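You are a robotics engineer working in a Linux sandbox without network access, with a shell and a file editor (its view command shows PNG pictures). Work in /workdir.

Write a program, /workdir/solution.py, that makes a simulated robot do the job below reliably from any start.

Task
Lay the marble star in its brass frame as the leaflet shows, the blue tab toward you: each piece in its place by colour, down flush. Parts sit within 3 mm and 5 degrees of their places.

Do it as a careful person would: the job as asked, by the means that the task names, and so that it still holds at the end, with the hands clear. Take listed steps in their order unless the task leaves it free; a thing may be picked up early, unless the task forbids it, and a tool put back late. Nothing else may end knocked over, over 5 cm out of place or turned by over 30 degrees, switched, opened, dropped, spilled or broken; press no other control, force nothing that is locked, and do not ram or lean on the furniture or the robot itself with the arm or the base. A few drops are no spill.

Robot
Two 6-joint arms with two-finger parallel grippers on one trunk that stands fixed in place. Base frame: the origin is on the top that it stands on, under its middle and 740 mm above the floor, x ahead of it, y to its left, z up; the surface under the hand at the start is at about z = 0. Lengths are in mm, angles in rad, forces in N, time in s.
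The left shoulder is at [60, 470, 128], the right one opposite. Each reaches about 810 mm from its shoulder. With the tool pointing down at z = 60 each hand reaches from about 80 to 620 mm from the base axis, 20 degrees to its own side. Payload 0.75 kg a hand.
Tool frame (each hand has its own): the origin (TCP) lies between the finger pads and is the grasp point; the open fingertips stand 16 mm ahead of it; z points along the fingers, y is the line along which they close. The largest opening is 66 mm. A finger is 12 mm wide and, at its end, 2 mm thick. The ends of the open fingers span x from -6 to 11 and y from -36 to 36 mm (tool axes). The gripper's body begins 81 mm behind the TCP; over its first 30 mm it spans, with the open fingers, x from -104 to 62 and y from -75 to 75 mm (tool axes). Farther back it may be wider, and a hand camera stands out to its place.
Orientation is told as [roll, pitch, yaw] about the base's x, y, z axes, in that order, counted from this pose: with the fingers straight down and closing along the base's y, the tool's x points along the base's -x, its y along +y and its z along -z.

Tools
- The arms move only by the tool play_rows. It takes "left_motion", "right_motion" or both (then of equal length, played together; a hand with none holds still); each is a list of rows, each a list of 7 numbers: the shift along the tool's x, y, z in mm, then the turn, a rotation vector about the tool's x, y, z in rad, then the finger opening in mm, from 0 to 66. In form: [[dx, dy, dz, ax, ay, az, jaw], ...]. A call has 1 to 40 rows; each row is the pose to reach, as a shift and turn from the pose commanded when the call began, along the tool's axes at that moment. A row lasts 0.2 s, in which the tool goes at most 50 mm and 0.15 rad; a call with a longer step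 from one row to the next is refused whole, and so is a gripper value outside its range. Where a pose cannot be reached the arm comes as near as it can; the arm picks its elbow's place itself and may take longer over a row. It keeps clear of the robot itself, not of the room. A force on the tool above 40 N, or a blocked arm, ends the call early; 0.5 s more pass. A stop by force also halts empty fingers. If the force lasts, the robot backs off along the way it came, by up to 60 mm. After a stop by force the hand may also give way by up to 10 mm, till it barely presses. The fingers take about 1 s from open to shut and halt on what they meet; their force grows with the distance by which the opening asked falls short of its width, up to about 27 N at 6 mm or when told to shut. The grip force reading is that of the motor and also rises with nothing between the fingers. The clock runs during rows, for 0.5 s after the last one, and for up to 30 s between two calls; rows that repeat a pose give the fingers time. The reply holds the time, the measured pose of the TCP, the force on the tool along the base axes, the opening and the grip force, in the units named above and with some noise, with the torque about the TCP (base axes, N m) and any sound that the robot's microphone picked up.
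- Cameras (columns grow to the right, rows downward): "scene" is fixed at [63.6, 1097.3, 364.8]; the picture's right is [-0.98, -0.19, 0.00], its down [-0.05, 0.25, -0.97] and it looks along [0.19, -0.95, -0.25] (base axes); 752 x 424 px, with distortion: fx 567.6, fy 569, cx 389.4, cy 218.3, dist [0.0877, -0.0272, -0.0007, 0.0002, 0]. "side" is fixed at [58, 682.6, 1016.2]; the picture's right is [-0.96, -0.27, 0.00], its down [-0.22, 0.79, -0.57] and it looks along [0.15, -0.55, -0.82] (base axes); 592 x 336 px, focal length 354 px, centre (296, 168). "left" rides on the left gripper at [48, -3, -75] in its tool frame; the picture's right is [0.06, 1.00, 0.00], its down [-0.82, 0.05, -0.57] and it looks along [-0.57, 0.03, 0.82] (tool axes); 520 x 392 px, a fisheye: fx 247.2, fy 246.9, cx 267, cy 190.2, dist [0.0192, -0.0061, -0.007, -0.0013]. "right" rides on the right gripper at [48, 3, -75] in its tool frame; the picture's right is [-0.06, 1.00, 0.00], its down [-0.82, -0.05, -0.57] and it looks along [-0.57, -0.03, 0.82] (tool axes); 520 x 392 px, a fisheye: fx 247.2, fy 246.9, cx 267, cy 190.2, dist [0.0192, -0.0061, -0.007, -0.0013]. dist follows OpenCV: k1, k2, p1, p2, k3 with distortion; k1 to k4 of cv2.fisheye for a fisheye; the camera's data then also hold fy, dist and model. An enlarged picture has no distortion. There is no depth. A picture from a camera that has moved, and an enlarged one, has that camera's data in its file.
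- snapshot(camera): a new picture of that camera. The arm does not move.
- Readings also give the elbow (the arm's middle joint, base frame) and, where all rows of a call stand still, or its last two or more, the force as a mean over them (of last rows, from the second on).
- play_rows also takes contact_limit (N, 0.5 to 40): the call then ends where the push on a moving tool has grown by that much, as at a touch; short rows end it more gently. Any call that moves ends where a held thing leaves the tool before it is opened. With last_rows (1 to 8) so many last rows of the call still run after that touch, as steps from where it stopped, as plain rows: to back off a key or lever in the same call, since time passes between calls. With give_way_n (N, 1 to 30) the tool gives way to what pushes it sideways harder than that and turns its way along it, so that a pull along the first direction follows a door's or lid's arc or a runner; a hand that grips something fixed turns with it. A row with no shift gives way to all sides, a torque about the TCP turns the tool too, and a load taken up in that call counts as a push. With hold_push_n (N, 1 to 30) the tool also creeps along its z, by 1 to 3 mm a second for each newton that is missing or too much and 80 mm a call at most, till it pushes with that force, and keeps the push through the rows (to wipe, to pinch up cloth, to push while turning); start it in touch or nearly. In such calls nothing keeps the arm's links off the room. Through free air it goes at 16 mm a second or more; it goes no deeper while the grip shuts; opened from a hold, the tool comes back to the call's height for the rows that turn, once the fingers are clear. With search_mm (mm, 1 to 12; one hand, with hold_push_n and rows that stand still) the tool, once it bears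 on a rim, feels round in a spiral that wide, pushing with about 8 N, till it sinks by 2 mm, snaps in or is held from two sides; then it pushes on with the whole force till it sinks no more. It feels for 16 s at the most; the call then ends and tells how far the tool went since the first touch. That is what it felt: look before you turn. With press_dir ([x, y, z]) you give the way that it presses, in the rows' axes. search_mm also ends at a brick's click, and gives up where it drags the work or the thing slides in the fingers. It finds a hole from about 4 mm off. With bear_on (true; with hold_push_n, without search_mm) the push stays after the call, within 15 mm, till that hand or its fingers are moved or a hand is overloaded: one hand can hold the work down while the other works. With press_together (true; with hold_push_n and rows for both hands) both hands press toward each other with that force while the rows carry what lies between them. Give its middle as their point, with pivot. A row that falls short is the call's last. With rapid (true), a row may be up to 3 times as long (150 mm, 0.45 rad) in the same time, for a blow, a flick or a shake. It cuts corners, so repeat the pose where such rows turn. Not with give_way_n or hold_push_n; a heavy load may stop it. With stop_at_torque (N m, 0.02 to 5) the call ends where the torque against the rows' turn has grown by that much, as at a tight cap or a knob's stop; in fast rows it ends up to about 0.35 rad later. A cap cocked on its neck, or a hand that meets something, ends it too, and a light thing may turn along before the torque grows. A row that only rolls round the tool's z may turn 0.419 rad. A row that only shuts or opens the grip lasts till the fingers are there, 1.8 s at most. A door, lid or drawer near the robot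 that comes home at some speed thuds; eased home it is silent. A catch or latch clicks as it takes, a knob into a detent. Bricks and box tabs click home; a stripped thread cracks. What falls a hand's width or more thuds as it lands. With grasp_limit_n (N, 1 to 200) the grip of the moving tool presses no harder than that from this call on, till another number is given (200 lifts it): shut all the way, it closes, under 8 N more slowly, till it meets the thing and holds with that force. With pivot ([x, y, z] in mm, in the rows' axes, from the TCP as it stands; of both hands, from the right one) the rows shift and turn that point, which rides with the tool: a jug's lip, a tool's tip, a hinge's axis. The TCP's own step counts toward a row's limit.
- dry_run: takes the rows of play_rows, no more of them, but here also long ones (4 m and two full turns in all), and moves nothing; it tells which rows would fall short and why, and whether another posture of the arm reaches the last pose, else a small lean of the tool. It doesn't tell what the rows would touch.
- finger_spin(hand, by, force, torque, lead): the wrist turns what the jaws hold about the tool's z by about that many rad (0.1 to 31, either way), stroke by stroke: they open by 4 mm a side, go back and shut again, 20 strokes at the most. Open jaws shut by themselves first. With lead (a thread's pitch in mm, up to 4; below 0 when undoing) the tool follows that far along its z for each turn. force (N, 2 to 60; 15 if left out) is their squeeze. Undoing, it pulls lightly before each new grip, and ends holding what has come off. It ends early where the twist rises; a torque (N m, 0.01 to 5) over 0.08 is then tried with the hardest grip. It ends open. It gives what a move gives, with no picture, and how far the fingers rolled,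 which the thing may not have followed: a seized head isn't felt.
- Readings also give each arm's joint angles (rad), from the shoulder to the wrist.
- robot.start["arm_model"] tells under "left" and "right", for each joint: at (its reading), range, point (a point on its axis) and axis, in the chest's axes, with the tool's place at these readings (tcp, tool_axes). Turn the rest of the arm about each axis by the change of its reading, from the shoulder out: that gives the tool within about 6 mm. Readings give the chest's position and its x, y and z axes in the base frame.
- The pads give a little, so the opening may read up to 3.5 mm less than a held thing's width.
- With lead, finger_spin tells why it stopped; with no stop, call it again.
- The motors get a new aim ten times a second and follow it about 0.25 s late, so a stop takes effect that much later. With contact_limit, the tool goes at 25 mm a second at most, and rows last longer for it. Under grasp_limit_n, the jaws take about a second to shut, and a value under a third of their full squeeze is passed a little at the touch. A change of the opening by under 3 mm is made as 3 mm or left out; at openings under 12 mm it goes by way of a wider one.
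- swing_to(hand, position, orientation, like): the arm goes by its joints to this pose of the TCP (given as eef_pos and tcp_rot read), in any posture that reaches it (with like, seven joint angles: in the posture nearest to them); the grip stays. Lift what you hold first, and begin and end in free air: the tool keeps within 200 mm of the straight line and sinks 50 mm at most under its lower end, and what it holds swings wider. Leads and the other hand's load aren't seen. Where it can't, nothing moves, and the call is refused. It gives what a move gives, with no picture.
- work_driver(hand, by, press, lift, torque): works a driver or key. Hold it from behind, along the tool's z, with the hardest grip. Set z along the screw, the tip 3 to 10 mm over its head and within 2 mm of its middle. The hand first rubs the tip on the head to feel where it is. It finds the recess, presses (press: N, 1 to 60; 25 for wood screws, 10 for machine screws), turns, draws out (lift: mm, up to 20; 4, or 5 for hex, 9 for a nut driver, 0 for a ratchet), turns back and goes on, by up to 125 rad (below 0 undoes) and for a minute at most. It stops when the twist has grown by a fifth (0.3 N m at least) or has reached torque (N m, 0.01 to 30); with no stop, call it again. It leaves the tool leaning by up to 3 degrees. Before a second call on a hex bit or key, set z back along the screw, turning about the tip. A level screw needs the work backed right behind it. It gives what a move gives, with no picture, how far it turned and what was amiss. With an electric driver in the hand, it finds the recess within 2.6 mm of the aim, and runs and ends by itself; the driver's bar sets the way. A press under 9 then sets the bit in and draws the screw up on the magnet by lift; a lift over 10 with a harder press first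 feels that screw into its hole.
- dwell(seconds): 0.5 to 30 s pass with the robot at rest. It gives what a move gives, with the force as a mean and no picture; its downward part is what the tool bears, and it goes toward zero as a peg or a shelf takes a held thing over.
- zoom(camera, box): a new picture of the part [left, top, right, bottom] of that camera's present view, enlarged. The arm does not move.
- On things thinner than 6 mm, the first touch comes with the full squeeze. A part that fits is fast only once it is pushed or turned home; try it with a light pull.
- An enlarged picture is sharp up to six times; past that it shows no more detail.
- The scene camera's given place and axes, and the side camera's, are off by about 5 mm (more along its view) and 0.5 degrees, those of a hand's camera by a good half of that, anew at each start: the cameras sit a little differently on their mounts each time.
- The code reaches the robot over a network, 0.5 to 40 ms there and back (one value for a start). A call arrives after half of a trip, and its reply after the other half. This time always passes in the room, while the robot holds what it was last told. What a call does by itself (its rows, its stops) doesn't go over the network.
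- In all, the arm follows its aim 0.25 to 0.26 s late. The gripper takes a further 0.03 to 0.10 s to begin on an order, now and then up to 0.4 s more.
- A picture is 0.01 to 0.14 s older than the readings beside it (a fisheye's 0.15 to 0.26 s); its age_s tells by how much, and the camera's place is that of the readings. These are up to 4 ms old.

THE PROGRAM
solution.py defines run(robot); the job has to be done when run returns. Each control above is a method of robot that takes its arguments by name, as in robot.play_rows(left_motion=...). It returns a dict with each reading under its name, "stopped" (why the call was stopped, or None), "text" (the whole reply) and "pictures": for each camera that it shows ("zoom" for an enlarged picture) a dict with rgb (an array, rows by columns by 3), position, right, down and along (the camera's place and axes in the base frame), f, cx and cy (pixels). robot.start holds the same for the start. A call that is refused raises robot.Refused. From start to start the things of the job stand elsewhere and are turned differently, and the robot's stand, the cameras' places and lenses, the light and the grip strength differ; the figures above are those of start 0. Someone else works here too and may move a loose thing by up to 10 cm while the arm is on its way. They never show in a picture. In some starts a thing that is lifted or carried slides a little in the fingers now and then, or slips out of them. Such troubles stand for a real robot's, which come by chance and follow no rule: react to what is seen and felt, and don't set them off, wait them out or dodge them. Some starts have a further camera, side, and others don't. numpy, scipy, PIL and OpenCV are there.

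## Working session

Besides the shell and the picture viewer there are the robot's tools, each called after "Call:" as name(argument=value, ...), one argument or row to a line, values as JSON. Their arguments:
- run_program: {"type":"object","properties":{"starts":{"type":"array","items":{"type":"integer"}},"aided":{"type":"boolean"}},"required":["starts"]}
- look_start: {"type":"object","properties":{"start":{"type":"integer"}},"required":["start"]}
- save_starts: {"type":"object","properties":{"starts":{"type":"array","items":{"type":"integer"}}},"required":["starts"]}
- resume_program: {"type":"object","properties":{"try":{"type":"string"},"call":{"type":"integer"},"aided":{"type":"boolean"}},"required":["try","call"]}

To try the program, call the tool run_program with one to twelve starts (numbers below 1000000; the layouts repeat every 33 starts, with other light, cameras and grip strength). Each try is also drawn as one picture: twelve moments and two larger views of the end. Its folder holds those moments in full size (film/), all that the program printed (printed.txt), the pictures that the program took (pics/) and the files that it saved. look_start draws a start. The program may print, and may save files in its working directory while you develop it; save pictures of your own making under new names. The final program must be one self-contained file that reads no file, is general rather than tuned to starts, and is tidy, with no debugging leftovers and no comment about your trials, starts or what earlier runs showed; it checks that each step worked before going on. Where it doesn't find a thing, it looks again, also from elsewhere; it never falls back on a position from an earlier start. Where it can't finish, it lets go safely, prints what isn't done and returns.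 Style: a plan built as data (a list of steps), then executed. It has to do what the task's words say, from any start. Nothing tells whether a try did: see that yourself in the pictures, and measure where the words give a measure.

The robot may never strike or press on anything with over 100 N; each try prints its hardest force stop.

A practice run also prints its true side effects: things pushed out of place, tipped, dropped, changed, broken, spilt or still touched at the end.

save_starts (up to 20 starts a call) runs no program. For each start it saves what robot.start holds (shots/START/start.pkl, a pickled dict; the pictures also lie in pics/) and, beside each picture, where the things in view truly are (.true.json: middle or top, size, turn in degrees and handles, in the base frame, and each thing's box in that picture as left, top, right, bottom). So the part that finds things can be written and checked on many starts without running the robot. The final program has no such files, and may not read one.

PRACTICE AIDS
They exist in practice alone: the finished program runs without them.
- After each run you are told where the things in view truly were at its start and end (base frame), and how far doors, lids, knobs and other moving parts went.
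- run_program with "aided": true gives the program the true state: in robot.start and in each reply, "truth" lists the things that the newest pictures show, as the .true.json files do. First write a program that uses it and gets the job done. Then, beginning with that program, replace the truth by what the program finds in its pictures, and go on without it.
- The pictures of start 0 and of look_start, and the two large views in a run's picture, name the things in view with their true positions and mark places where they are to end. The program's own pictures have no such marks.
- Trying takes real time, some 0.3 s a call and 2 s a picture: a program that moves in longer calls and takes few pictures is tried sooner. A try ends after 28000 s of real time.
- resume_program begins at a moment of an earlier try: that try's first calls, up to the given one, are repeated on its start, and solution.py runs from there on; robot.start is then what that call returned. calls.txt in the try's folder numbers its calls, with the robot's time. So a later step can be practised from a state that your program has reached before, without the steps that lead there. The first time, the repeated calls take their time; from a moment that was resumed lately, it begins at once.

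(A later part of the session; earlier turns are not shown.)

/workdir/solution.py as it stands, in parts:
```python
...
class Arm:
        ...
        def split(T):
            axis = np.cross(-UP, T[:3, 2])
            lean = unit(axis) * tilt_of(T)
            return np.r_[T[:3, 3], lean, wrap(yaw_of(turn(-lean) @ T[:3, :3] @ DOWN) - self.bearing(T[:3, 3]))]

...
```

Call:
run_program(
  starts=[994,998,1001,1003,1005,1009,1010,1011,1015,1017,1020,1022],
)

```text
start 994: the program ran to its end; ended at 1141 s after 551 calls; force stops 0; side effects: none; picture: runs/026_start994/film.png
truly, at the start (base frame, mm): green marble diamond middle [205.0, 329.0, 9.0], turned -55.0 degrees; black marble diamond middle [269.0, -130.0, 9.0], turned -98.0 degrees; green marble diamond middle [368.0, 282.0, 9.0], turned 38.0 degrees; black marble diamond middle [340.0, -361.0, 9.0], turned 7.0 degrees; green marble diamond middle [612.0, 421.0, 9.0], turned -51.0 degrees; black marble diamond middle [448.0, -260.0, 9.0], turned -177.0 degrees; green marble diamond middle [423.0, -423.0, 9.0], turned -89.0 degrees; black marble diamond middle [403.0, 484.0, 9.0], turned -24.0 degrees; yellow marble square middle [90.0, 104.0, 9.0], turned 68.0 degrees; red marble square middle [96.0, -69.0, 9.0], turned 36.0 degrees; yellow marble square middle [613.0, -239.0, 9.0], turned 107.0 degrees; red marble square middle [435.0, 394.0, 9.0], turned -106.0 degrees; yellow marble square middle [417.0, -170.0, 9.0], turned 79.0 degrees; red marble square middle [357.0, 373.0, 9.0], turned -76.0 degrees; yellow marble square middle [267.0, 499.0, 9.0], turned -106.0 degrees; red marble square middle [127.0, -180.0, 9.0], turned -29.0 degrees
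truly, at the end (base frame, mm): green marble diamond middle [389.0, 89.0, 21.0], turned 22.0 degrees; black marble diamond middle [389.0, 51.0, 21.0], turned -22.0 degrees; green marble diamond middle [327.0, 115.0, 21.0], turned -68.0 degrees; black marble diamond middle [327.0, 25.0, 21.0], turned 68.0 degrees; green marble diamond middle [363.0, 26.0, 21.0], turned -67.0 degrees; black marble diamond middle [301.0, 88.0, 21.0], turned -22.0 degrees; green marble diamond middle [301.0, 51.0, 21.0], turned 22.0 degrees; black marble diamond middle [363.0, 114.0, 21.0], turned -112.0 degrees; yellow marble square middle [434.0, 70.0, 21.0], turned -45.0 degrees; red marble square middle [282.0, 7.0, 21.0], turned 0.0 degrees; yellow marble square middle [345.0, -19.0, 21.0], turned -135.0 degrees; red marble square middle [408.0, 133.0, 21.0], turned -90.0 degrees; yellow marble square middle [256.0, 70.0, 21.0], turned 45.0 degrees; red marble square middle [282.0, 133.0, 21.0], turned 180.0 degrees; yellow marble square middle [345.0, 158.0, 21.0], turned -135.0 degrees; red marble square middle [408.0, 7.0, 21.0], turned 0.0 degrees
green diamond at 202 degrees: the piece is no longer where it was
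yellow square at 270 degrees: stopped in row 3 (right hand): the held thing left the tool; the commanded pose is now the measured one
yellow square at 270 degrees: stopped in row 5 (right hand): the held thing left the tool; the commanded pose is now the measured one
yellow square at 270 degrees: stopped in row 16 (right hand): the held thing left the tool; the commanded pose is now the measured one
The star is laid.

start 998: the program ran to its end; ended at 1019 s after 488 calls; force stops 0; side effects: none; picture: runs/026_start998/film.png
truly, at the start (base frame, mm): green marble diamond middle [252.0, 281.0, 9.0], turned 167.0 degrees; black marble diamond middle [144.0, 63.0, 9.0], turned 106.0 degrees; green marble diamond middle [621.0, 412.0, 9.0], turned -119.0 degrees; black marble diamond middle [315.0, -165.0, 9.0], turned 65.0 degrees; green marble diamond middle [348.0, 527.0, 9.0], turned -98.0 degrees; black marble diamond middle [459.0, -275.0, 9.0], turned 93.0 degrees; green marble diamond middle [637.0, -250.0, 9.0], turned -123.0 degrees; black marble diamond middle [360.0, 348.0, 9.0], turned -84.0 degrees; yellow marble square middle [282.0, 488.0, 9.0], turned -178.0 degrees; red marble square middle [185.0, -266.0, 9.0], turned 63.0 degrees; yellow marble square middle [158.0, -139.0, 9.0], turned 143.0 degrees; red marble square middle [558.0, 528.0, 9.0], turned -75.0 degrees; yellow marble square middle [480.0, -166.0, 9.0], turned -62.0 degrees; red marble square middle [92.0, 312.0, 9.0], turned 62.0 degrees; yellow marble square middle [435.0, 302.0, 9.0], turned -139.0 degrees; red marble square middle [345.0, -328.0, 9.0], turned 21.0 degrees
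truly, at the end (base frame, mm): green marble diamond middle [390.0, 89.0, 21.0], turned -158.0 degrees; black marble diamond middle [390.0, 51.0, 21.0], turned 157.0 degrees; green marble diamond middle [364.0, 25.0, 21.0], turned 113.0 degrees; black marble diamond middle [300.0, 89.0, 21.0], turned -22.0 degrees; green marble diamond middle [327.0, 114.0, 21.0], turned 113.0 degrees; black marble diamond middle [327.0, 26.0, 21.0], turned 67.0 degrees; green marble diamond middle [301.0, 51.0, 21.0], turned -157.0 degrees; black marble diamond middle [363.0, 115.0, 21.0], turned -112.0 degrees; yellow marble square middle [345.0, 159.0, 21.0], turned 135.0 degrees; red marble square middle [283.0, 7.0, 21.0], turned 90.0 degrees; yellow marble square middle [345.0, -19.0, 21.0], turned 135.0 degrees; red marble square middle [408.0, 132.0, 21.0], turned -180.0 degrees; yellow marble square middle [256.0, 70.0, 21.0], turned -45.0 degrees; red marble square middle [282.0, 132.0, 21.0], turned 90.0 degrees; yellow marble square middle [434.0, 71.0, 21.0], turned -135.0 degrees; red marble square middle [408.0, 7.0, 21.0], turned 90.0 degrees
black diamond at 68 degrees: stopped in row 3 (left hand): the held thing left the tool; the commanded pose is now the measured one
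The star is laid.

start 1001: the program ran to its end; ended at 896 s after 427 calls; force stops 0; side effects: none; picture: runs/026_start1001/film.png
truly, at the start (base frame, mm): green marble diamond middle [527.0, 266.0, 9.0], turned 14.0 degrees; black marble diamond middle [207.0, -200.0, 9.0], turned 174.0 degrees; green marble diamond middle [295.0, 258.0, 9.0], turned 15.0 degrees; black marble diamond middle [207.0, -290.0, 9.0], turned -143.0 degrees; green marble diamond middle [129.0, 187.0, 9.0], turned 147.0 degrees; black marble diamond middle [539.0, -449.0, 9.0], turned 147.0 degrees; green marble diamond middle [328.0, -474.0, 9.0], turned -106.0 degrees; black marble diamond middle [144.0, 307.0, 9.0], turned -169.0 degrees; yellow marble square middle [313.0, 396.0, 9.0], turned 46.0 degrees; red marble square middle [302.0, -301.0, 9.0], turned 10.0 degrees; yellow marble square middle [244.0, -403.0, 9.0], turned -175.0 degrees; red marble square middle [525.0, 344.0, 9.0], turned -120.0 degrees; yellow marble square middle [510.0, -329.0, 9.0], turned 175.0 degrees; red marble square middle [405.0, 156.0, 9.0], turned -135.0 degrees; yellow marble square middle [417.0, 396.0, 9.0], turned 66.0 degrees; red marble square middle [439.0, -206.0, 9.0], turned -175.0 degrees
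truly, at the end (base frame, mm): green marble diamond middle [389.0, -12.0, 21.0], turned 22.0 degrees; black marble diamond middle [301.0, -12.0, 21.0], turned 158.0 degrees; green marble diamond middle [327.0, 15.0, 21.0], turned -68.0 degrees; black marble diamond middle [390.0, -48.0, 21.0], turned 157.0 degrees; green marble diamond middle [301.0, -49.0, 21.0], turned -157.0 degrees; black marble diamond middle [326.0, -74.0, 21.0], turned -112.0 degrees; green marble diamond middle [363.0, -75.0, 21.0], turned -67.0 degrees; black marble diamond middle [363.0, 15.0, 21.0], turned 68.0 degrees; yellow marble square middle [256.0, -30.0, 21.0], turned 45.0 degrees; red marble square middle [407.0, -93.0, 21.0], turned 90.0 degrees; yellow marble square middle [345.0, -118.0, 21.0], turned -135.0 degrees; red marble square middle [282.0, 33.0, 21.0], turned 180.0 degrees; yellow marble square middle [434.0, -30.0, 21.0], turned -135.0 degrees; red marble square middle [408.0, 32.0, 21.0], turned -180.0 degrees; yellow marble square middle [345.0, 59.0, 21.0], turned 45.0 degrees; red marble square middle [282.0, -93.0, 21.0], turned 180.0 degrees
The star is laid.

start 1003: the program ran to its end; ended at 974 s after 436 calls; force stops 0; side effects: none; picture: runs/026_start1003/film.png
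truly, at the start (base frame, mm): green marble diamond middle [193.0, 162.0, 9.0], turned -98.0 degrees; black marble diamond middle [321.0, -273.0, 9.0], turned -70.0 degrees; green marble diamond middle [534.0, 287.0, 9.0], turned 147.0 degrees; black marble diamond middle [262.0, -418.0, 9.0], turned -63.0 degrees; green marble diamond middle [425.0, 232.0, 9.0], turned 66.0 degrees; black marble diamond middle [498.0, -437.0, 9.0], turned 3.0 degrees; green marble diamond middle [388.0, -234.0, 9.0], turned -93.0 degrees; black marble diamond middle [367.0, 342.0, 9.0], turned -172.0 degrees; yellow marble square middle [204.0, 334.0, 9.0], turned -163.0 degrees; red marble square middle [121.0, -244.0, 9.0], turned -78.0 degrees; yellow marble square middle [503.0, -316.0, 9.0], turned -33.0 degrees; red marble square middle [332.0, 217.0, 9.0], turned -6.0 degrees; yellow marble square middle [600.0, -424.0, 9.0], turned -75.0 degrees; red marble square middle [656.0, 290.0, 9.0], turned 159.0 degrees; yellow marble square middle [75.0, 163.0, 9.0], turned 161.0 degrees; red marble square middle [401.0, -348.0, 9.0], turned -147.0 degrees
truly, at the end (base frame, mm): green marble diamond middle [389.0, -11.0, 21.0], turned -157.0 degrees; black marble diamond middle [326.0, -75.0, 21.0], turned -112.0 degrees; green marble diamond middle [327.0, 14.0, 21.0], turned 112.0 degrees; black marble diamond middle [300.0, -12.0, 21.0], turned -23.0 degrees; green marble diamond middle [301.0, -48.0, 21.0], turned -157.0 degrees; black marble diamond middle [390.0, -48.0, 21.0], turned -23.0 degrees; green marble diamond middle [363.0, -75.0, 21.0], turned -67.0 degrees; black marble diamond middle [363.0, 15.0, 21.0], turned 68.0 degrees; yellow marble square middle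 [345.0, 59.0, 21.0], turned -135.0 degrees; red marble square middle [282.0, -93.0, 21.0], turned -90.0 degrees; yellow marble square middle [256.0, -30.0, 21.0], turned 135.0 degrees; red marble square middle [408.0, 33.0, 21.0], turned -90.0 degrees; yellow marble square middle [345.0, -118.0, 21.0], turned -45.0 degrees; red marble square middle [282.0, 33.0, 21.0], turned 90.0 degrees; yellow marble square middle [434.0, -30.0, 21.0], turned 135.0 degrees; red marble square middle [407.0, -93.0, 21.0], turned 180.0 degrees
The star is laid.

start 1005: the program ran to its end; ended at 933 s after 439 calls; force stops 0; side effects: none; picture: runs/026_start1005/film.png
truly, at the start (base frame, mm): green marble diamond middle [489.0, 508.0, 9.0], turned 138.0 degrees; black marble diamond middle [99.0, -84.0, 9.0], turned 29.0 degrees; green marble diamond middle [401.0, 307.0, 9.0], turned -72.0 degrees; black marble diamond middle [249.0, -215.0, 9.0], turned -171.0 degrees; green marble diamond middle [481.0, 337.0, 9.0], turned -105.0 degrees; black marble diamond middle [474.0, -154.0, 9.0], turned -91.0 degrees; green marble diamond middle [379.0, -201.0, 9.0], turned -119.0 degrees; black marble diamond middle [215.0, 493.0, 9.0], turned 165.0 degrees; yellow marble square middle [48.0, 171.0, 9.0], turned -63.0 degrees; red marble square middle [153.0, -285.0, 9.0], turned -61.0 degrees; yellow marble square middle [568.0, -286.0, 9.0], turned -140.0 degrees; red marble square middle [635.0, 426.0, 9.0], turned -50.0 degrees; yellow marble square middle [592.0, -200.0, 9.0], turned 118.0 degrees; red marble square middle [306.0, 289.0, 9.0], turned -38.0 degrees; yellow marble square middle [393.0, 406.0, 9.0], turned -167.0 degrees; red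 marble square middle [291.0, -349.0, 9.0], turned 107.0 degrees
truly, at the end (base frame, mm): green marble diamond middle [327.0, 114.0, 21.0], turned 113.0 degrees; black marble diamond middle [389.0, 52.0, 21.0], turned 157.0 degrees; green marble diamond middle [389.0, 89.0, 21.0], turned 22.0 degrees; black marble diamond middle [300.0, 89.0, 21.0], turned 158.0 degrees; green marble diamond middle [301.0, 52.0, 21.0], turned 22.0 degrees; black marble diamond middle [326.0, 25.0, 21.0], turned -112.0 degrees; green marble diamond middle [363.0, 25.0, 21.0], turned -68.0 degrees; black marble diamond middle [364.0, 114.0, 21.0], turned 67.0 degrees; yellow marble square middle [434.0, 70.0, 21.0], turned -45.0 degrees; red marble square middle [283.0, 8.0, 21.0], turned 0.0 degrees; yellow marble square middle [256.0, 70.0, 21.0], turned -135.0 degrees; red marble square middle [283.0, 132.0, 21.0], turned 90.0 degrees; yellow marble square middle [345.0, -18.0, 21.0], turned 135.0 degrees; red marble square middle [408.0, 133.0, 21.0], turned 0.0 degrees; yellow marble square middle [345.0, 159.0, 21.0], turned 135.0 degrees; red marble square middle [408.0, 7.0, 21.0], turned 180.0 degrees
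The star is laid.

start 1009: the program ran to its end; ended at 955 s after 455 calls; force stops 0; side effects: none; picture: runs/026_start1009/film.png
truly, at the start (base frame, mm): green marble diamond middle [80.0, 252.0, 9.0], turned -163.0 degrees; black marble diamond middle [119.0, 77.0, 9.0], turned 68.0 degrees; green marble diamond middle [459.0, 254.0, 9.0], turned -30.0 degrees; black marble diamond middle [176.0, -171.0, 9.0], turned -129.0 degrees; green marble diamond middle [592.0, 343.0, 9.0], turned -173.0 degrees; black marble diamond middle [339.0, -247.0, 9.0], turned -94.0 degrees; green marble diamond middle [588.0, -234.0, 9.0], turned 104.0 degrees; black marble diamond middle [496.0, 452.0, 9.0], turned 165.0 degrees; yellow marble square middle [311.0, 259.0, 9.0], turned -178.0 degrees; red marble square middle [170.0, -314.0, 9.0], turned 13.0 degrees; yellow marble square middle [430.0, -254.0, 9.0], turned -161.0 degrees; red marble square middle [425.0, 371.0, 9.0], turned 171.0 degrees; yellow marble square middle [390.0, -134.0, 9.0], turned -17.0 degrees; red marble square middle [345.0, 341.0, 9.0], turned -154.0 degrees; yellow marble square middle [289.0, 453.0, 9.0], turned 123.0 degrees; red marble square middle [415.0, -335.0, 9.0], turned -94.0 degrees
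truly, at the end (base frame, mm): green marble diamond middle [326.0, 115.0, 21.0], turned -67.0 degrees; black marble diamond middle [390.0, 51.0, 21.0], turned 158.0 degrees; green marble diamond middle [389.0, 89.0, 21.0], turned 23.0 degrees; black marble diamond middle [300.0, 89.0, 21.0], turned 158.0 degrees; green marble diamond middle [300.0, 51.0, 21.0], turned -157.0 degrees; black marble diamond middle [326.0, 24.0, 21.0], turned -112.0 degrees; green marble diamond middle [363.0, 25.0, 21.0], turned 112.0 degrees; black marble diamond middle [363.0, 114.0, 21.0], turned 68.0 degrees; yellow marble square middle [434.0, 70.0, 21.0], turned -135.0 degrees; red marble square middle [282.0, 7.0, 21.0], turned 0.0 degrees; yellow marble square middle [256.0, 70.0, 21.0], turned -135.0 degrees; red marble square middle [408.0, 133.0, 21.0], turned -180.0 degrees; yellow marble square middle [345.0, -18.0, 21.0], turned -45.0 degrees; red marble square middle [282.0, 133.0, 21.0], turned -180.0 degrees; yellow marble square middle [345.0, 159.0, 21.0], turned 45.0 degrees; red marble square middle [407.0, 7.0, 21.0], turned 0.0 degrees
green diamond at 202 degrees: the piece is no longer where it was
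The star is laid.

start 1010: the program ran to its end; ended at 1027 s after 468 calls; force stops 0; side effects: none; picture: runs/026_start1010/film.png
truly, at the start (base frame, mm): green marble diamond middle [285.0, 252.0, 9.0], turned -10.0 degrees; black marble diamond middle [300.0, -201.0, 9.0], turned -102.0 degrees; green marble diamond middle [442.0, 464.0, 9.0], turned 30.0 degrees; black marble diamond middle [159.0, -352.0, 9.0], turned 170.0 degrees; green marble diamond middle [200.0, 368.0, 9.0], turned -146.0 degrees; black marble diamond middle [590.0, -196.0, 9.0], turned -180.0 degrees; green marble diamond middle [121.0, -60.0, 9.0], turned 127.0 degrees; black marble diamond middle [214.0, 468.0, 9.0], turned 5.0 degrees; yellow marble square middle [531.0, 442.0, 9.0], turned -88.0 degrees; red marble square middle [174.0, -218.0, 9.0], turned -103.0 degrees; yellow marble square middle [485.0, -330.0, 9.0], turned -68.0 degrees; red marble square middle [505.0, 340.0, 9.0], turned -5.0 degrees; yellow marble square middle [467.0, -193.0, 9.0], turned 11.0 degrees; red marble square middle [396.0, 309.0, 9.0], turned 165.0 degrees; yellow marble square middle [90.0, 298.0, 9.0], turned 143.0 degrees; red marble square middle [114.0, 37.0, 9.0], turned 104.0 degrees
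truly, at the end (base frame, mm): green marble diamond middle [363.0, 25.0, 21.0], turned -68.0 degrees; black marble diamond middle [389.0, 52.0, 21.0], turned -22.0 degrees; green marble diamond middle [327.0, 115.0, 21.0], turned -67.0 degrees; black marble diamond middle [300.0, 89.0, 21.0], turned -22.0 degrees; green marble diamond middle [301.0, 51.0, 21.0], turned -157.0 degrees; black marble diamond middle [327.0, 26.0, 21.0], turned -112.0 degrees; green marble diamond middle [389.0, 88.0, 21.0], turned -157.0 degrees; black marble diamond middle [363.0, 114.0, 21.0], turned -112.0 degrees; yellow marble square middle [345.0, 158.0, 21.0], turned -135.0 degrees; red marble square middle [408.0, 7.0, 21.0], turned -90.0 degrees; yellow marble square middle [256.0, 70.0, 21.0], turned -45.0 degrees; red marble square middle [282.0, 132.0, 21.0], turned -90.0 degrees; yellow marble square middle [345.0, -19.0, 21.0], turned -45.0 degrees; red marble square middle [407.0, 133.0, 21.0], turned 180.0 degrees; yellow marble square middle [434.0, 70.0, 21.0], turned 135.0 degrees; red marble square middle [282.0, 7.0, 21.0], turned 180.0 degrees
The star is laid.

start 1011: the program ran to its end; ended at 972 s after 463 calls; force stops 0; side effects: none; picture: runs/026_start1011/film.png
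truly, at the start (base frame, mm): green marble diamond middle [89.0, 88.0, 9.0], turned -77.0 degrees; black marble diamond middle [605.0, -310.0, 9.0], turned 95.0 degrees; green marble diamond middle [520.0, 431.0, 9.0], turned 112.0 degrees; black marble diamond middle [273.0, -320.0, 9.0], turned -128.0 degrees; green marble diamond middle [397.0, 342.0, 9.0], turned 87.0 degrees; black marble diamond middle [300.0, -406.0, 9.0], turned -7.0 degrees; green marble diamond middle [462.0, -256.0, 9.0], turned -164.0 degrees; black marble diamond middle [537.0, 255.0, 9.0], turned 67.0 degrees; yellow marble square middle [181.0, 327.0, 9.0], turned -38.0 degrees; red marble square middle [204.0, -486.0, 9.0], turned -40.0 degrees; yellow marble square middle [498.0, -333.0, 9.0], turned -84.0 degrees; red marble square middle [399.0, 232.0, 9.0], turned 127.0 degrees; yellow marble square middle [439.0, -485.0, 9.0], turned 118.0 degrees; red marble square middle [284.0, 167.0, 9.0], turned -2.0 degrees; yellow marble square middle [302.0, 267.0, 9.0], turned -145.0 degrees; red marble square middle [147.0, -232.0, 9.0], turned 174.0 degrees
truly, at the end (base frame, mm): green marble diamond middle [390.0, -12.0, 21.0], turned 23.0 degrees; black marble diamond middle [300.0, -12.0, 21.0], turned -22.0 degrees; green marble diamond middle [327.0, 14.0, 21.0], turned 113.0 degrees; black marble diamond middle [327.0, -75.0, 21.0], turned -112.0 degrees; green marble diamond middle [300.0, -49.0, 21.0], turned -158.0 degrees; black marble diamond middle [389.0, -48.0, 21.0], turned -22.0 degrees; green marble diamond middle [364.0, -75.0, 21.0], turned 112.0 degrees; black marble diamond middle [364.0, 14.0, 21.0], turned 68.0 degrees; yellow marble square middle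 [345.0, 59.0, 21.0], turned -45.0 degrees; red marble square middle [282.0, 32.0, 21.0], turned -90.0 degrees; yellow marble square middle [345.0, -119.0, 21.0], turned -45.0 degrees; red marble square middle [408.0, 32.0, 21.0], turned 180.0 degrees; yellow marble square middle [434.0, -30.0, 21.0], turned 135.0 degrees; red marble square middle [282.0, -92.0, 21.0], turned 0.0 degrees; yellow marble square middle [256.0, -30.0, 21.0], turned -135.0 degrees; red marble square middle [408.0, -93.0, 21.0], turned 180.0 degrees
yellow square at 0 degrees: the piece is no longer where it was
red square at 135 degrees: the arm cannot get there
red square at 135 degrees: the arm cannot get there
The star is laid.

start 1015: the program ran to its end; ended at 1318 s after 609 calls; force stops 0; side effects: none; picture: runs/026_start1015/film.png
truly, at the start (base frame, mm): green marble diamond middle [88.0, 294.0, 9.0], turned 86.0 degrees; black marble diamond middle [296.0, -199.0, 9.0], turned -110.0 degrees; green marble diamond middle [283.0, 278.0, 9.0], turned 22.0 degrees; black marble diamond middle [172.0, -361.0, 9.0], turned 72.0 degrees; green marble diamond middle [397.0, 296.0, 9.0], turned 91.0 degrees; black marble diamond middle [290.0, -371.0, 9.0], turned -97.0 degrees; green marble diamond middle [395.0, -186.0, 9.0], turned 85.0 degrees; black marble diamond middle [637.0, 407.0, 9.0], turned -26.0 degrees; yellow marble square middle [458.0, 426.0, 9.0], turned -113.0 degrees; red marble square middle [167.0, -115.0, 9.0], turned -41.0 degrees; yellow marble square middle [660.0, -178.0, 9.0], turned 56.0 degrees; red marble square middle [235.0, 503.0, 9.0], turned -174.0 degrees; yellow marble square middle [568.0, -207.0, 9.0],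 turned 69.0 degrees; red marble square middle [357.0, 450.0, 9.0], turned -124.0 degrees; yellow marble square middle [313.0, 352.0, 9.0], turned -95.0 degrees; red marble square middle [194.0, -224.0, 9.0], turned -35.0 degrees
truly, at the end (base frame, mm): green marble diamond middle [389.0, 88.0, 21.0], turned -158.0 degrees; black marble diamond middle [388.0, 52.0, 21.0], turned 157.0 degrees; green marble diamond middle [363.0, 25.0, 21.0], turned -68.0 degrees; black marble diamond middle [326.0, 25.0, 21.0], turned -113.0 degrees; green marble diamond middle [326.0, 114.0, 21.0], turned 113.0 degrees; black marble diamond middle [301.0, 88.0, 21.0], turned 157.0 degrees; green marble diamond middle [300.0, 52.0, 21.0], turned 23.0 degrees; black marble diamond middle [363.0, 115.0, 21.0], turned -112.0 degrees; yellow marble square middle [345.0, 159.0, 21.0], turned -135.0 degrees; red marble square middle [407.0, 7.0, 21.0], turned 0.0 degrees; yellow marble square middle [345.0, -19.0, 21.0], turned 135.0 degrees; red marble square middle [283.0, 132.0, 21.0], turned 90.0 degrees; yellow marble square middle [256.0, 70.0, 21.0], turned 135.0 degrees; red marble square middle [408.0, 133.0, 21.0], turned -90.0 degrees; yellow marble square middle [434.0, 70.0, 21.0], turned -135.0 degrees; red marble square middle [282.0, 7.0, 21.0], turned 0.0 degrees
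red square at 45 degrees: stopped in row 30 (left hand): the held thing left the tool; the commanded pose is now the measured one
The star is laid.

start 1017: the program ran to its end; ended at 1096 s after 520 calls; force stops 0; side effects: none; picture: runs/026_start1017/film.png
truly, at the start (base frame, mm): green marble diamond middle [23.0, 295.0, 9.0], turned 118.0 degrees; black marble diamond middle [296.0, -124.0, 9.0], turned -57.0 degrees; green marble diamond middle [335.0, 370.0, 9.0], turned -66.0 degrees; black marble diamond middle [227.0, -249.0, 9.0], turned -127.0 degrees; green marble diamond middle [578.0, 357.0, 9.0], turned 25.0 degrees; black marble diamond middle [236.0, -357.0, 9.0], turned -140.0 degrees; green marble diamond middle [429.0, -177.0, 9.0], turned -92.0 degrees; black marble diamond middle [296.0, 516.0, 9.0], turned 144.0 degrees; yellow marble square middle [111.0, 69.0, 9.0], turned -139.0 degrees; red marble square middle [104.0, -287.0, 9.0], turned 86.0 degrees; yellow marble square middle [442.0, -270.0, 9.0], turned -90.0 degrees; red marble square middle [503.0, 520.0, 9.0], turned 124.0 degrees; yellow marble square middle [157.0, -130.0, 9.0], turned 84.0 degrees; red marble square middle [423.0, 266.0, 9.0], turned -88.0 degrees; yellow marble square middle [231.0, 292.0, 9.0], turned -161.0 degrees; red marble square middle [559.0, -233.0, 9.0], turned -149.0 degrees
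truly, at the end (base frame, mm): green marble diamond middle [390.0, 88.0, 21.0], turned -157.0 degrees; black marble diamond middle [326.0, 25.0, 21.0], turned -112.0 degrees; green marble diamond middle [327.0, 114.0, 21.0], turned -68.0 degrees; black marble diamond middle [300.0, 88.0, 21.0], turned -22.0 degrees; green marble diamond middle [300.0, 51.0, 21.0], turned 22.0 degrees; black marble diamond middle [389.0, 51.0, 21.0], turned -23.0 degrees; green marble diamond middle [364.0, 26.0, 21.0], turned -67.0 degrees; black marble diamond middle [364.0, 115.0, 21.0], turned 68.0 degrees; yellow marble square middle [434.0, 70.0, 21.0], turned -135.0 degrees; red marble square middle [283.0, 8.0, 21.0], turned 90.0 degrees; yellow marble square middle [345.0, -19.0, 21.0], turned -45.0 degrees; red marble square middle [408.0, 132.0, 21.0], turned 90.0 degrees; yellow marble square middle [256.0, 70.0, 21.0], turned 45.0 degrees; red marble square middle [283.0, 133.0, 21.0], turned 180.0 degrees; yellow marble square middle [345.0, 158.0, 21.0], turned -135.0 degrees; red marble square middle [407.0, 7.0, 21.0], turned -90.0 degrees
black diamond at 338 degrees: stopped in row 3 (left hand): the held thing left the tool; the commanded pose is now the measured one
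black diamond at 247 degrees: stopped in row 3 (right hand): the held thing left the tool; the commanded pose is now the measured one
The star is laid.

start 1020: the program ran to its end; ended at 1026 s after 478 calls; force stops 0; side effects: none; picture: runs/026_start1020/film.png
truly, at the start (base frame, mm): green marble diamond middle [202.0, 299.0, 9.0], turned -70.0 degrees; black marble diamond middle [186.0, -135.0, 9.0], turned 76.0 degrees; green marble diamond middle [547.0, 369.0, 9.0], turned -116.0 degrees; black marble diamond middle [351.0, -201.0, 9.0], turned -89.0 degrees; green marble diamond middle [464.0, 261.0, 9.0], turned -29.0 degrees; black marble diamond middle [333.0, -387.0, 9.0], turned 116.0 degrees; green marble diamond middle [98.0, -240.0, 9.0], turned 22.0 degrees; black marble diamond middle [383.0, 435.0, 9.0], turned -120.0 degrees; yellow marble square middle [358.0, 254.0, 9.0], turned 26.0 degrees; red marble square middle [147.0, -342.0, 9.0], turned -109.0 degrees; yellow marble square middle [626.0, -193.0, 9.0], turned 60.0 degrees; red marble square middle [510.0, 541.0, 9.0], turned -152.0 degrees; yellow marble square middle [428.0, -266.0, 9.0], turned -121.0 degrees; red marble square middle [81.0, 241.0, 9.0], turned 7.0 degrees; yellow marble square middle [257.0, 461.0, 9.0], turned -117.0 degrees; red marble square middle [488.0, -376.0, 9.0], turned 13.0 degrees
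truly, at the end (base frame, mm): green marble diamond middle [326.0, 115.0, 21.0], turned -67.0 degrees; black marble diamond middle [389.0, 52.0, 21.0], turned 157.0 degrees; green marble diamond middle [363.0, 25.0, 21.0], turned 112.0 degrees; black marble diamond middle [327.0, 25.0, 21.0], turned -112.0 degrees; green marble diamond middle [390.0, 88.0, 21.0], turned 23.0 degrees; black marble diamond middle [300.0, 89.0, 21.0], turned 157.0 degrees; green marble diamond middle [300.0, 51.0, 21.0], turned 22.0 degrees; black marble diamond middle [364.0, 114.0, 21.0], turned 68.0 degrees; yellow marble square middle [434.0, 70.0, 21.0], turned 45.0 degrees; red marble square middle [282.0, 8.0, 21.0], turned 0.0 degrees; yellow marble square middle [345.0, -19.0, 21.0], turned 135.0 degrees; red marble square middle [282.0, 133.0, 21.0], turned 90.0 degrees; yellow marble square middle [256.0, 70.0, 21.0], turned -135.0 degrees; red marble square middle [407.0, 133.0, 21.0], turned 90.0 degrees; yellow marble square middle [345.0, 159.0, 21.0], turned -135.0 degrees; red marble square middle [407.0, 7.0, 21.0], turned 90.0 degrees
green diamond at 112 degrees: stopped in row 3 (left hand): the held thing left the tool; the commanded pose is now the measured one
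The star is laid.

start 1022: the program ran to its end; ended at 1256 s after 593 calls; force stops 0; side effects: none; picture: runs/026_start1022/film.png
truly, at the start (base frame, mm): green marble diamond middle [310.0, 279.0, 9.0], turned -115.0 degrees; black marble diamond middle [59.0, -210.0, 9.0], turned -118.0 degrees; green marble diamond middle [487.0, 508.0, 9.0], turned -16.0 degrees; black marble diamond middle [281.0, -151.0, 9.0], turned -59.0 degrees; green marble diamond middle [620.0, 458.0, 9.0], turned 97.0 degrees; black marble diamond middle [411.0, -266.0, 9.0], turned -128.0 degrees; green marble diamond middle [307.0, -329.0, 9.0], turned 162.0 degrees; black marble diamond middle [427.0, 365.0, 9.0], turned -95.0 degrees; yellow marble square middle [413.0, 251.0, 9.0], turned -74.0 degrees; red marble square middle [175.0, -156.0, 9.0], turned 34.0 degrees; yellow marble square middle [551.0, -292.0, 9.0], turned 22.0 degrees; red marble square middle [519.0, 360.0, 9.0], turned -91.0 degrees; yellow marble square middle [418.0, -144.0, 9.0], turned -137.0 degrees; red marble square middle [82.0, 237.0, 9.0], turned 107.0 degrees; yellow marble square middle [239.0, 401.0, 9.0], turned 124.0 degrees; red marble square middle [271.0, -254.0, 9.0], turned -1.0 degrees
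truly, at the end (base frame, mm): green marble diamond middle [326.0, 114.0, 21.0], turned -68.0 degrees; black marble diamond middle [390.0, 51.0, 21.0], turned 157.0 degrees; green marble diamond middle [389.0, 89.0, 21.0], turned 23.0 degrees; black marble diamond middle [326.0, 25.0, 21.0], turned -113.0 degrees; green marble diamond middle [363.0, 26.0, 21.0], turned -68.0 degrees; black marble diamond middle [300.0, 89.0, 21.0], turned 157.0 degrees; green marble diamond middle [301.0, 52.0, 21.0], turned -157.0 degrees; black marble diamond middle [363.0, 114.0, 21.0], turned -112.0 degrees; yellow marble square middle [434.0, 70.0, 21.0], turned -45.0 degrees; red marble square middle [407.0, 7.0, 21.0], turned 90.0 degrees; yellow marble square middle [345.0, -19.0, 21.0], turned 45.0 degrees; red marble square middle [407.0, 133.0, 21.0], turned -90.0 degrees; yellow marble square middle [257.0, 70.0, 21.0], turned -135.0 degrees; red marble square middle [282.0, 133.0, 21.0], turned 90.0 degrees; yellow marble square middle [345.0, 159.0, 21.0], turned 135.0 degrees; red marble square middle [283.0, 8.0, 21.0], turned 0.0 degrees
green diamond at 22 degrees: stopped in row 3 (left hand): the held thing left the tool; the commanded pose is now the measured one
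green diamond at 292 degrees: stopped in row 6 (left hand): the held thing left the tool; the commanded pose is now the measured one
green diamond at 292 degrees: the piece is no longer where it was
green diamond at 202 degrees: stopped in row 3 (right hand): the held thing left the tool; the commanded pose is now the measured one
black diamond at 158 degrees: stopped in row 3 (right hand): the held thing left the tool; the commanded pose is now the measured one
red square at 45 degrees: the piece does not sit well in the fingers
The star is laid.
```

```bash
cd /workdir && md5sum solution.py runs/026_start1022/solution.py && python - <<'E'
import glob,cv2,numpy as np,os
ims=[]
for r in sorted(glob.glob('runs/026_start*'),key=lambda s:int(s.split('start')[1])):
    ps=sorted(glob.glob(r+'/pics/*.png'),key=lambda p:int(os.path.basename(p).split('_')[0]))
    im=cv2.imread(ps[-1])[20:330,95:425].copy(); cv2.putText(im,r.split('start')[1],(4,22),0,.7,(0,255,255),2); ims.append(im)
cv2.imwrite('view/ends.png',np.vstack([np.hstack(ims[k:k+4]) for k in (0,4,8)]))
E
grep -c "left the tool" runs/026_*/printed.txt | sed 's/runs.026_start//; s/.printed.txt//' | tr '\n' ' '
```

```text
d341638a1ae9b65bce0e933e15bef8ad  solution.py
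d341638a1ae9b65bce0e933e15bef8ad  runs/026_start1022/solution.py
1001:0 1003:0 1005:0 1009:0 1010:0 1011:0 1015:1 1017:2 1020:1 1022:4 994:3 998:1 
```

View /workdir/view/ends.png

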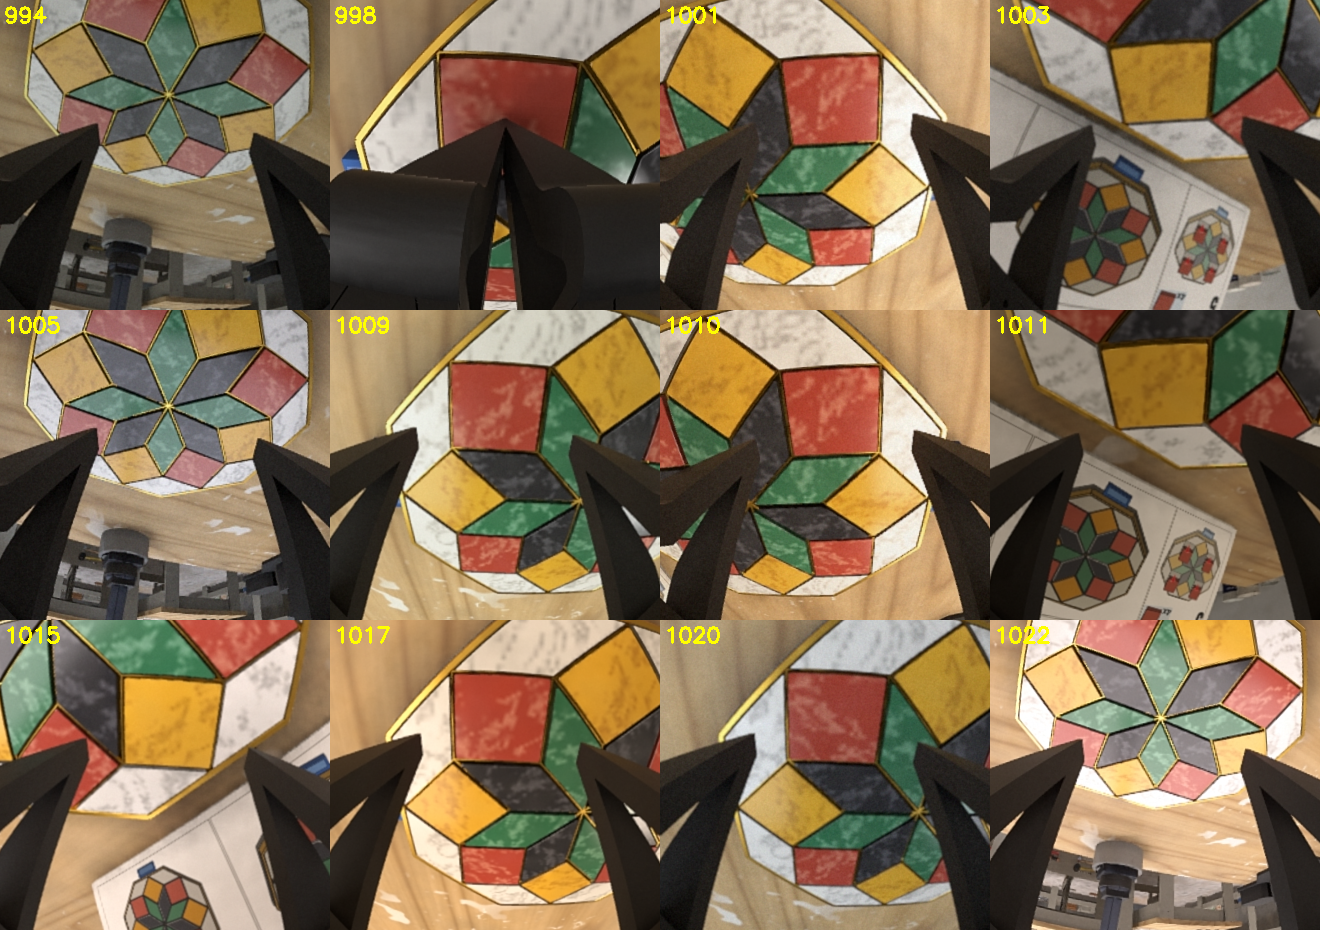

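View /workdir/runs/026_start1015/film.png

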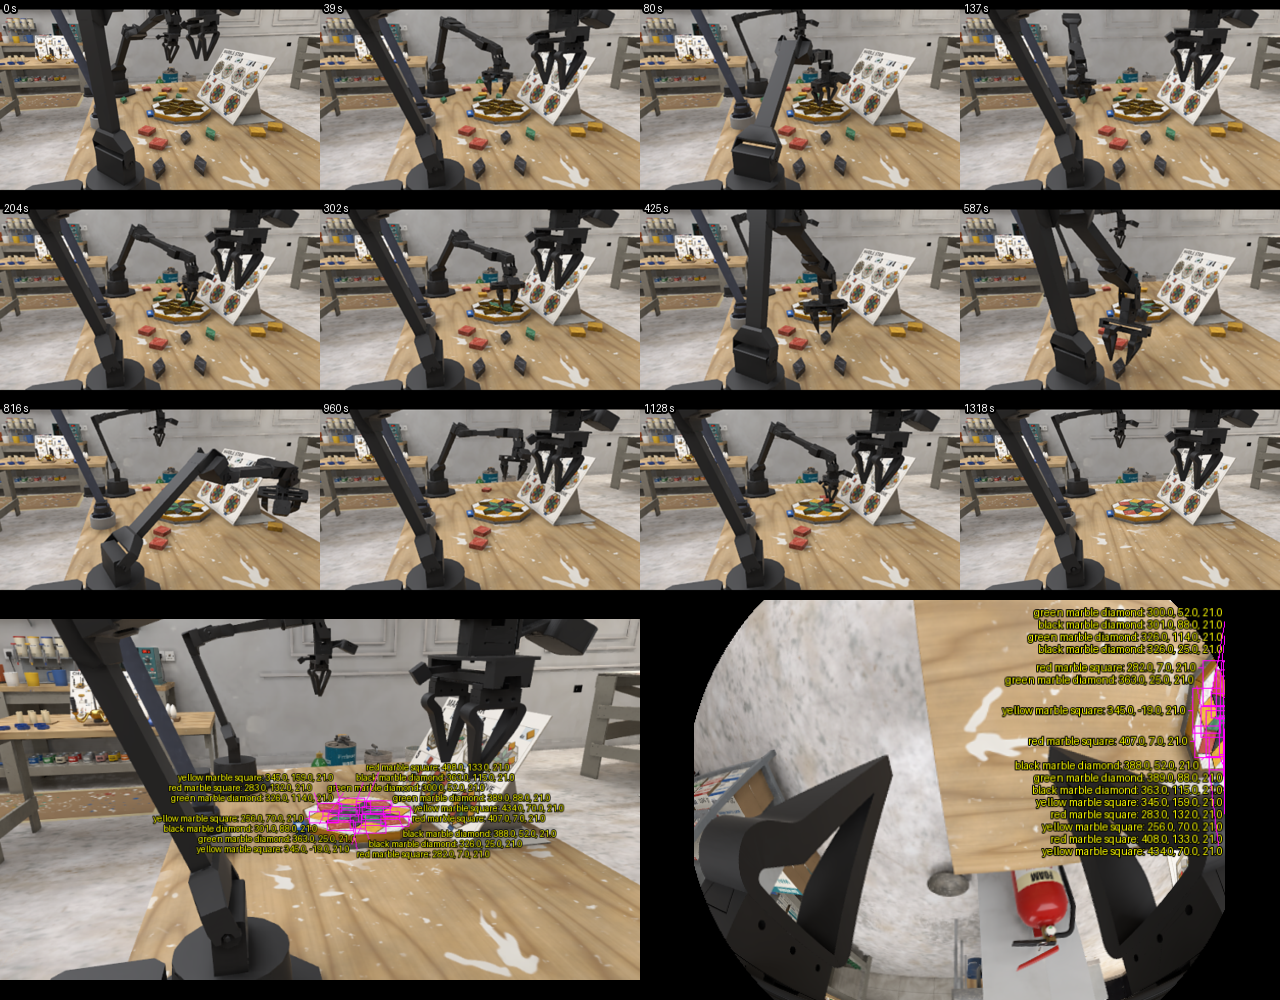

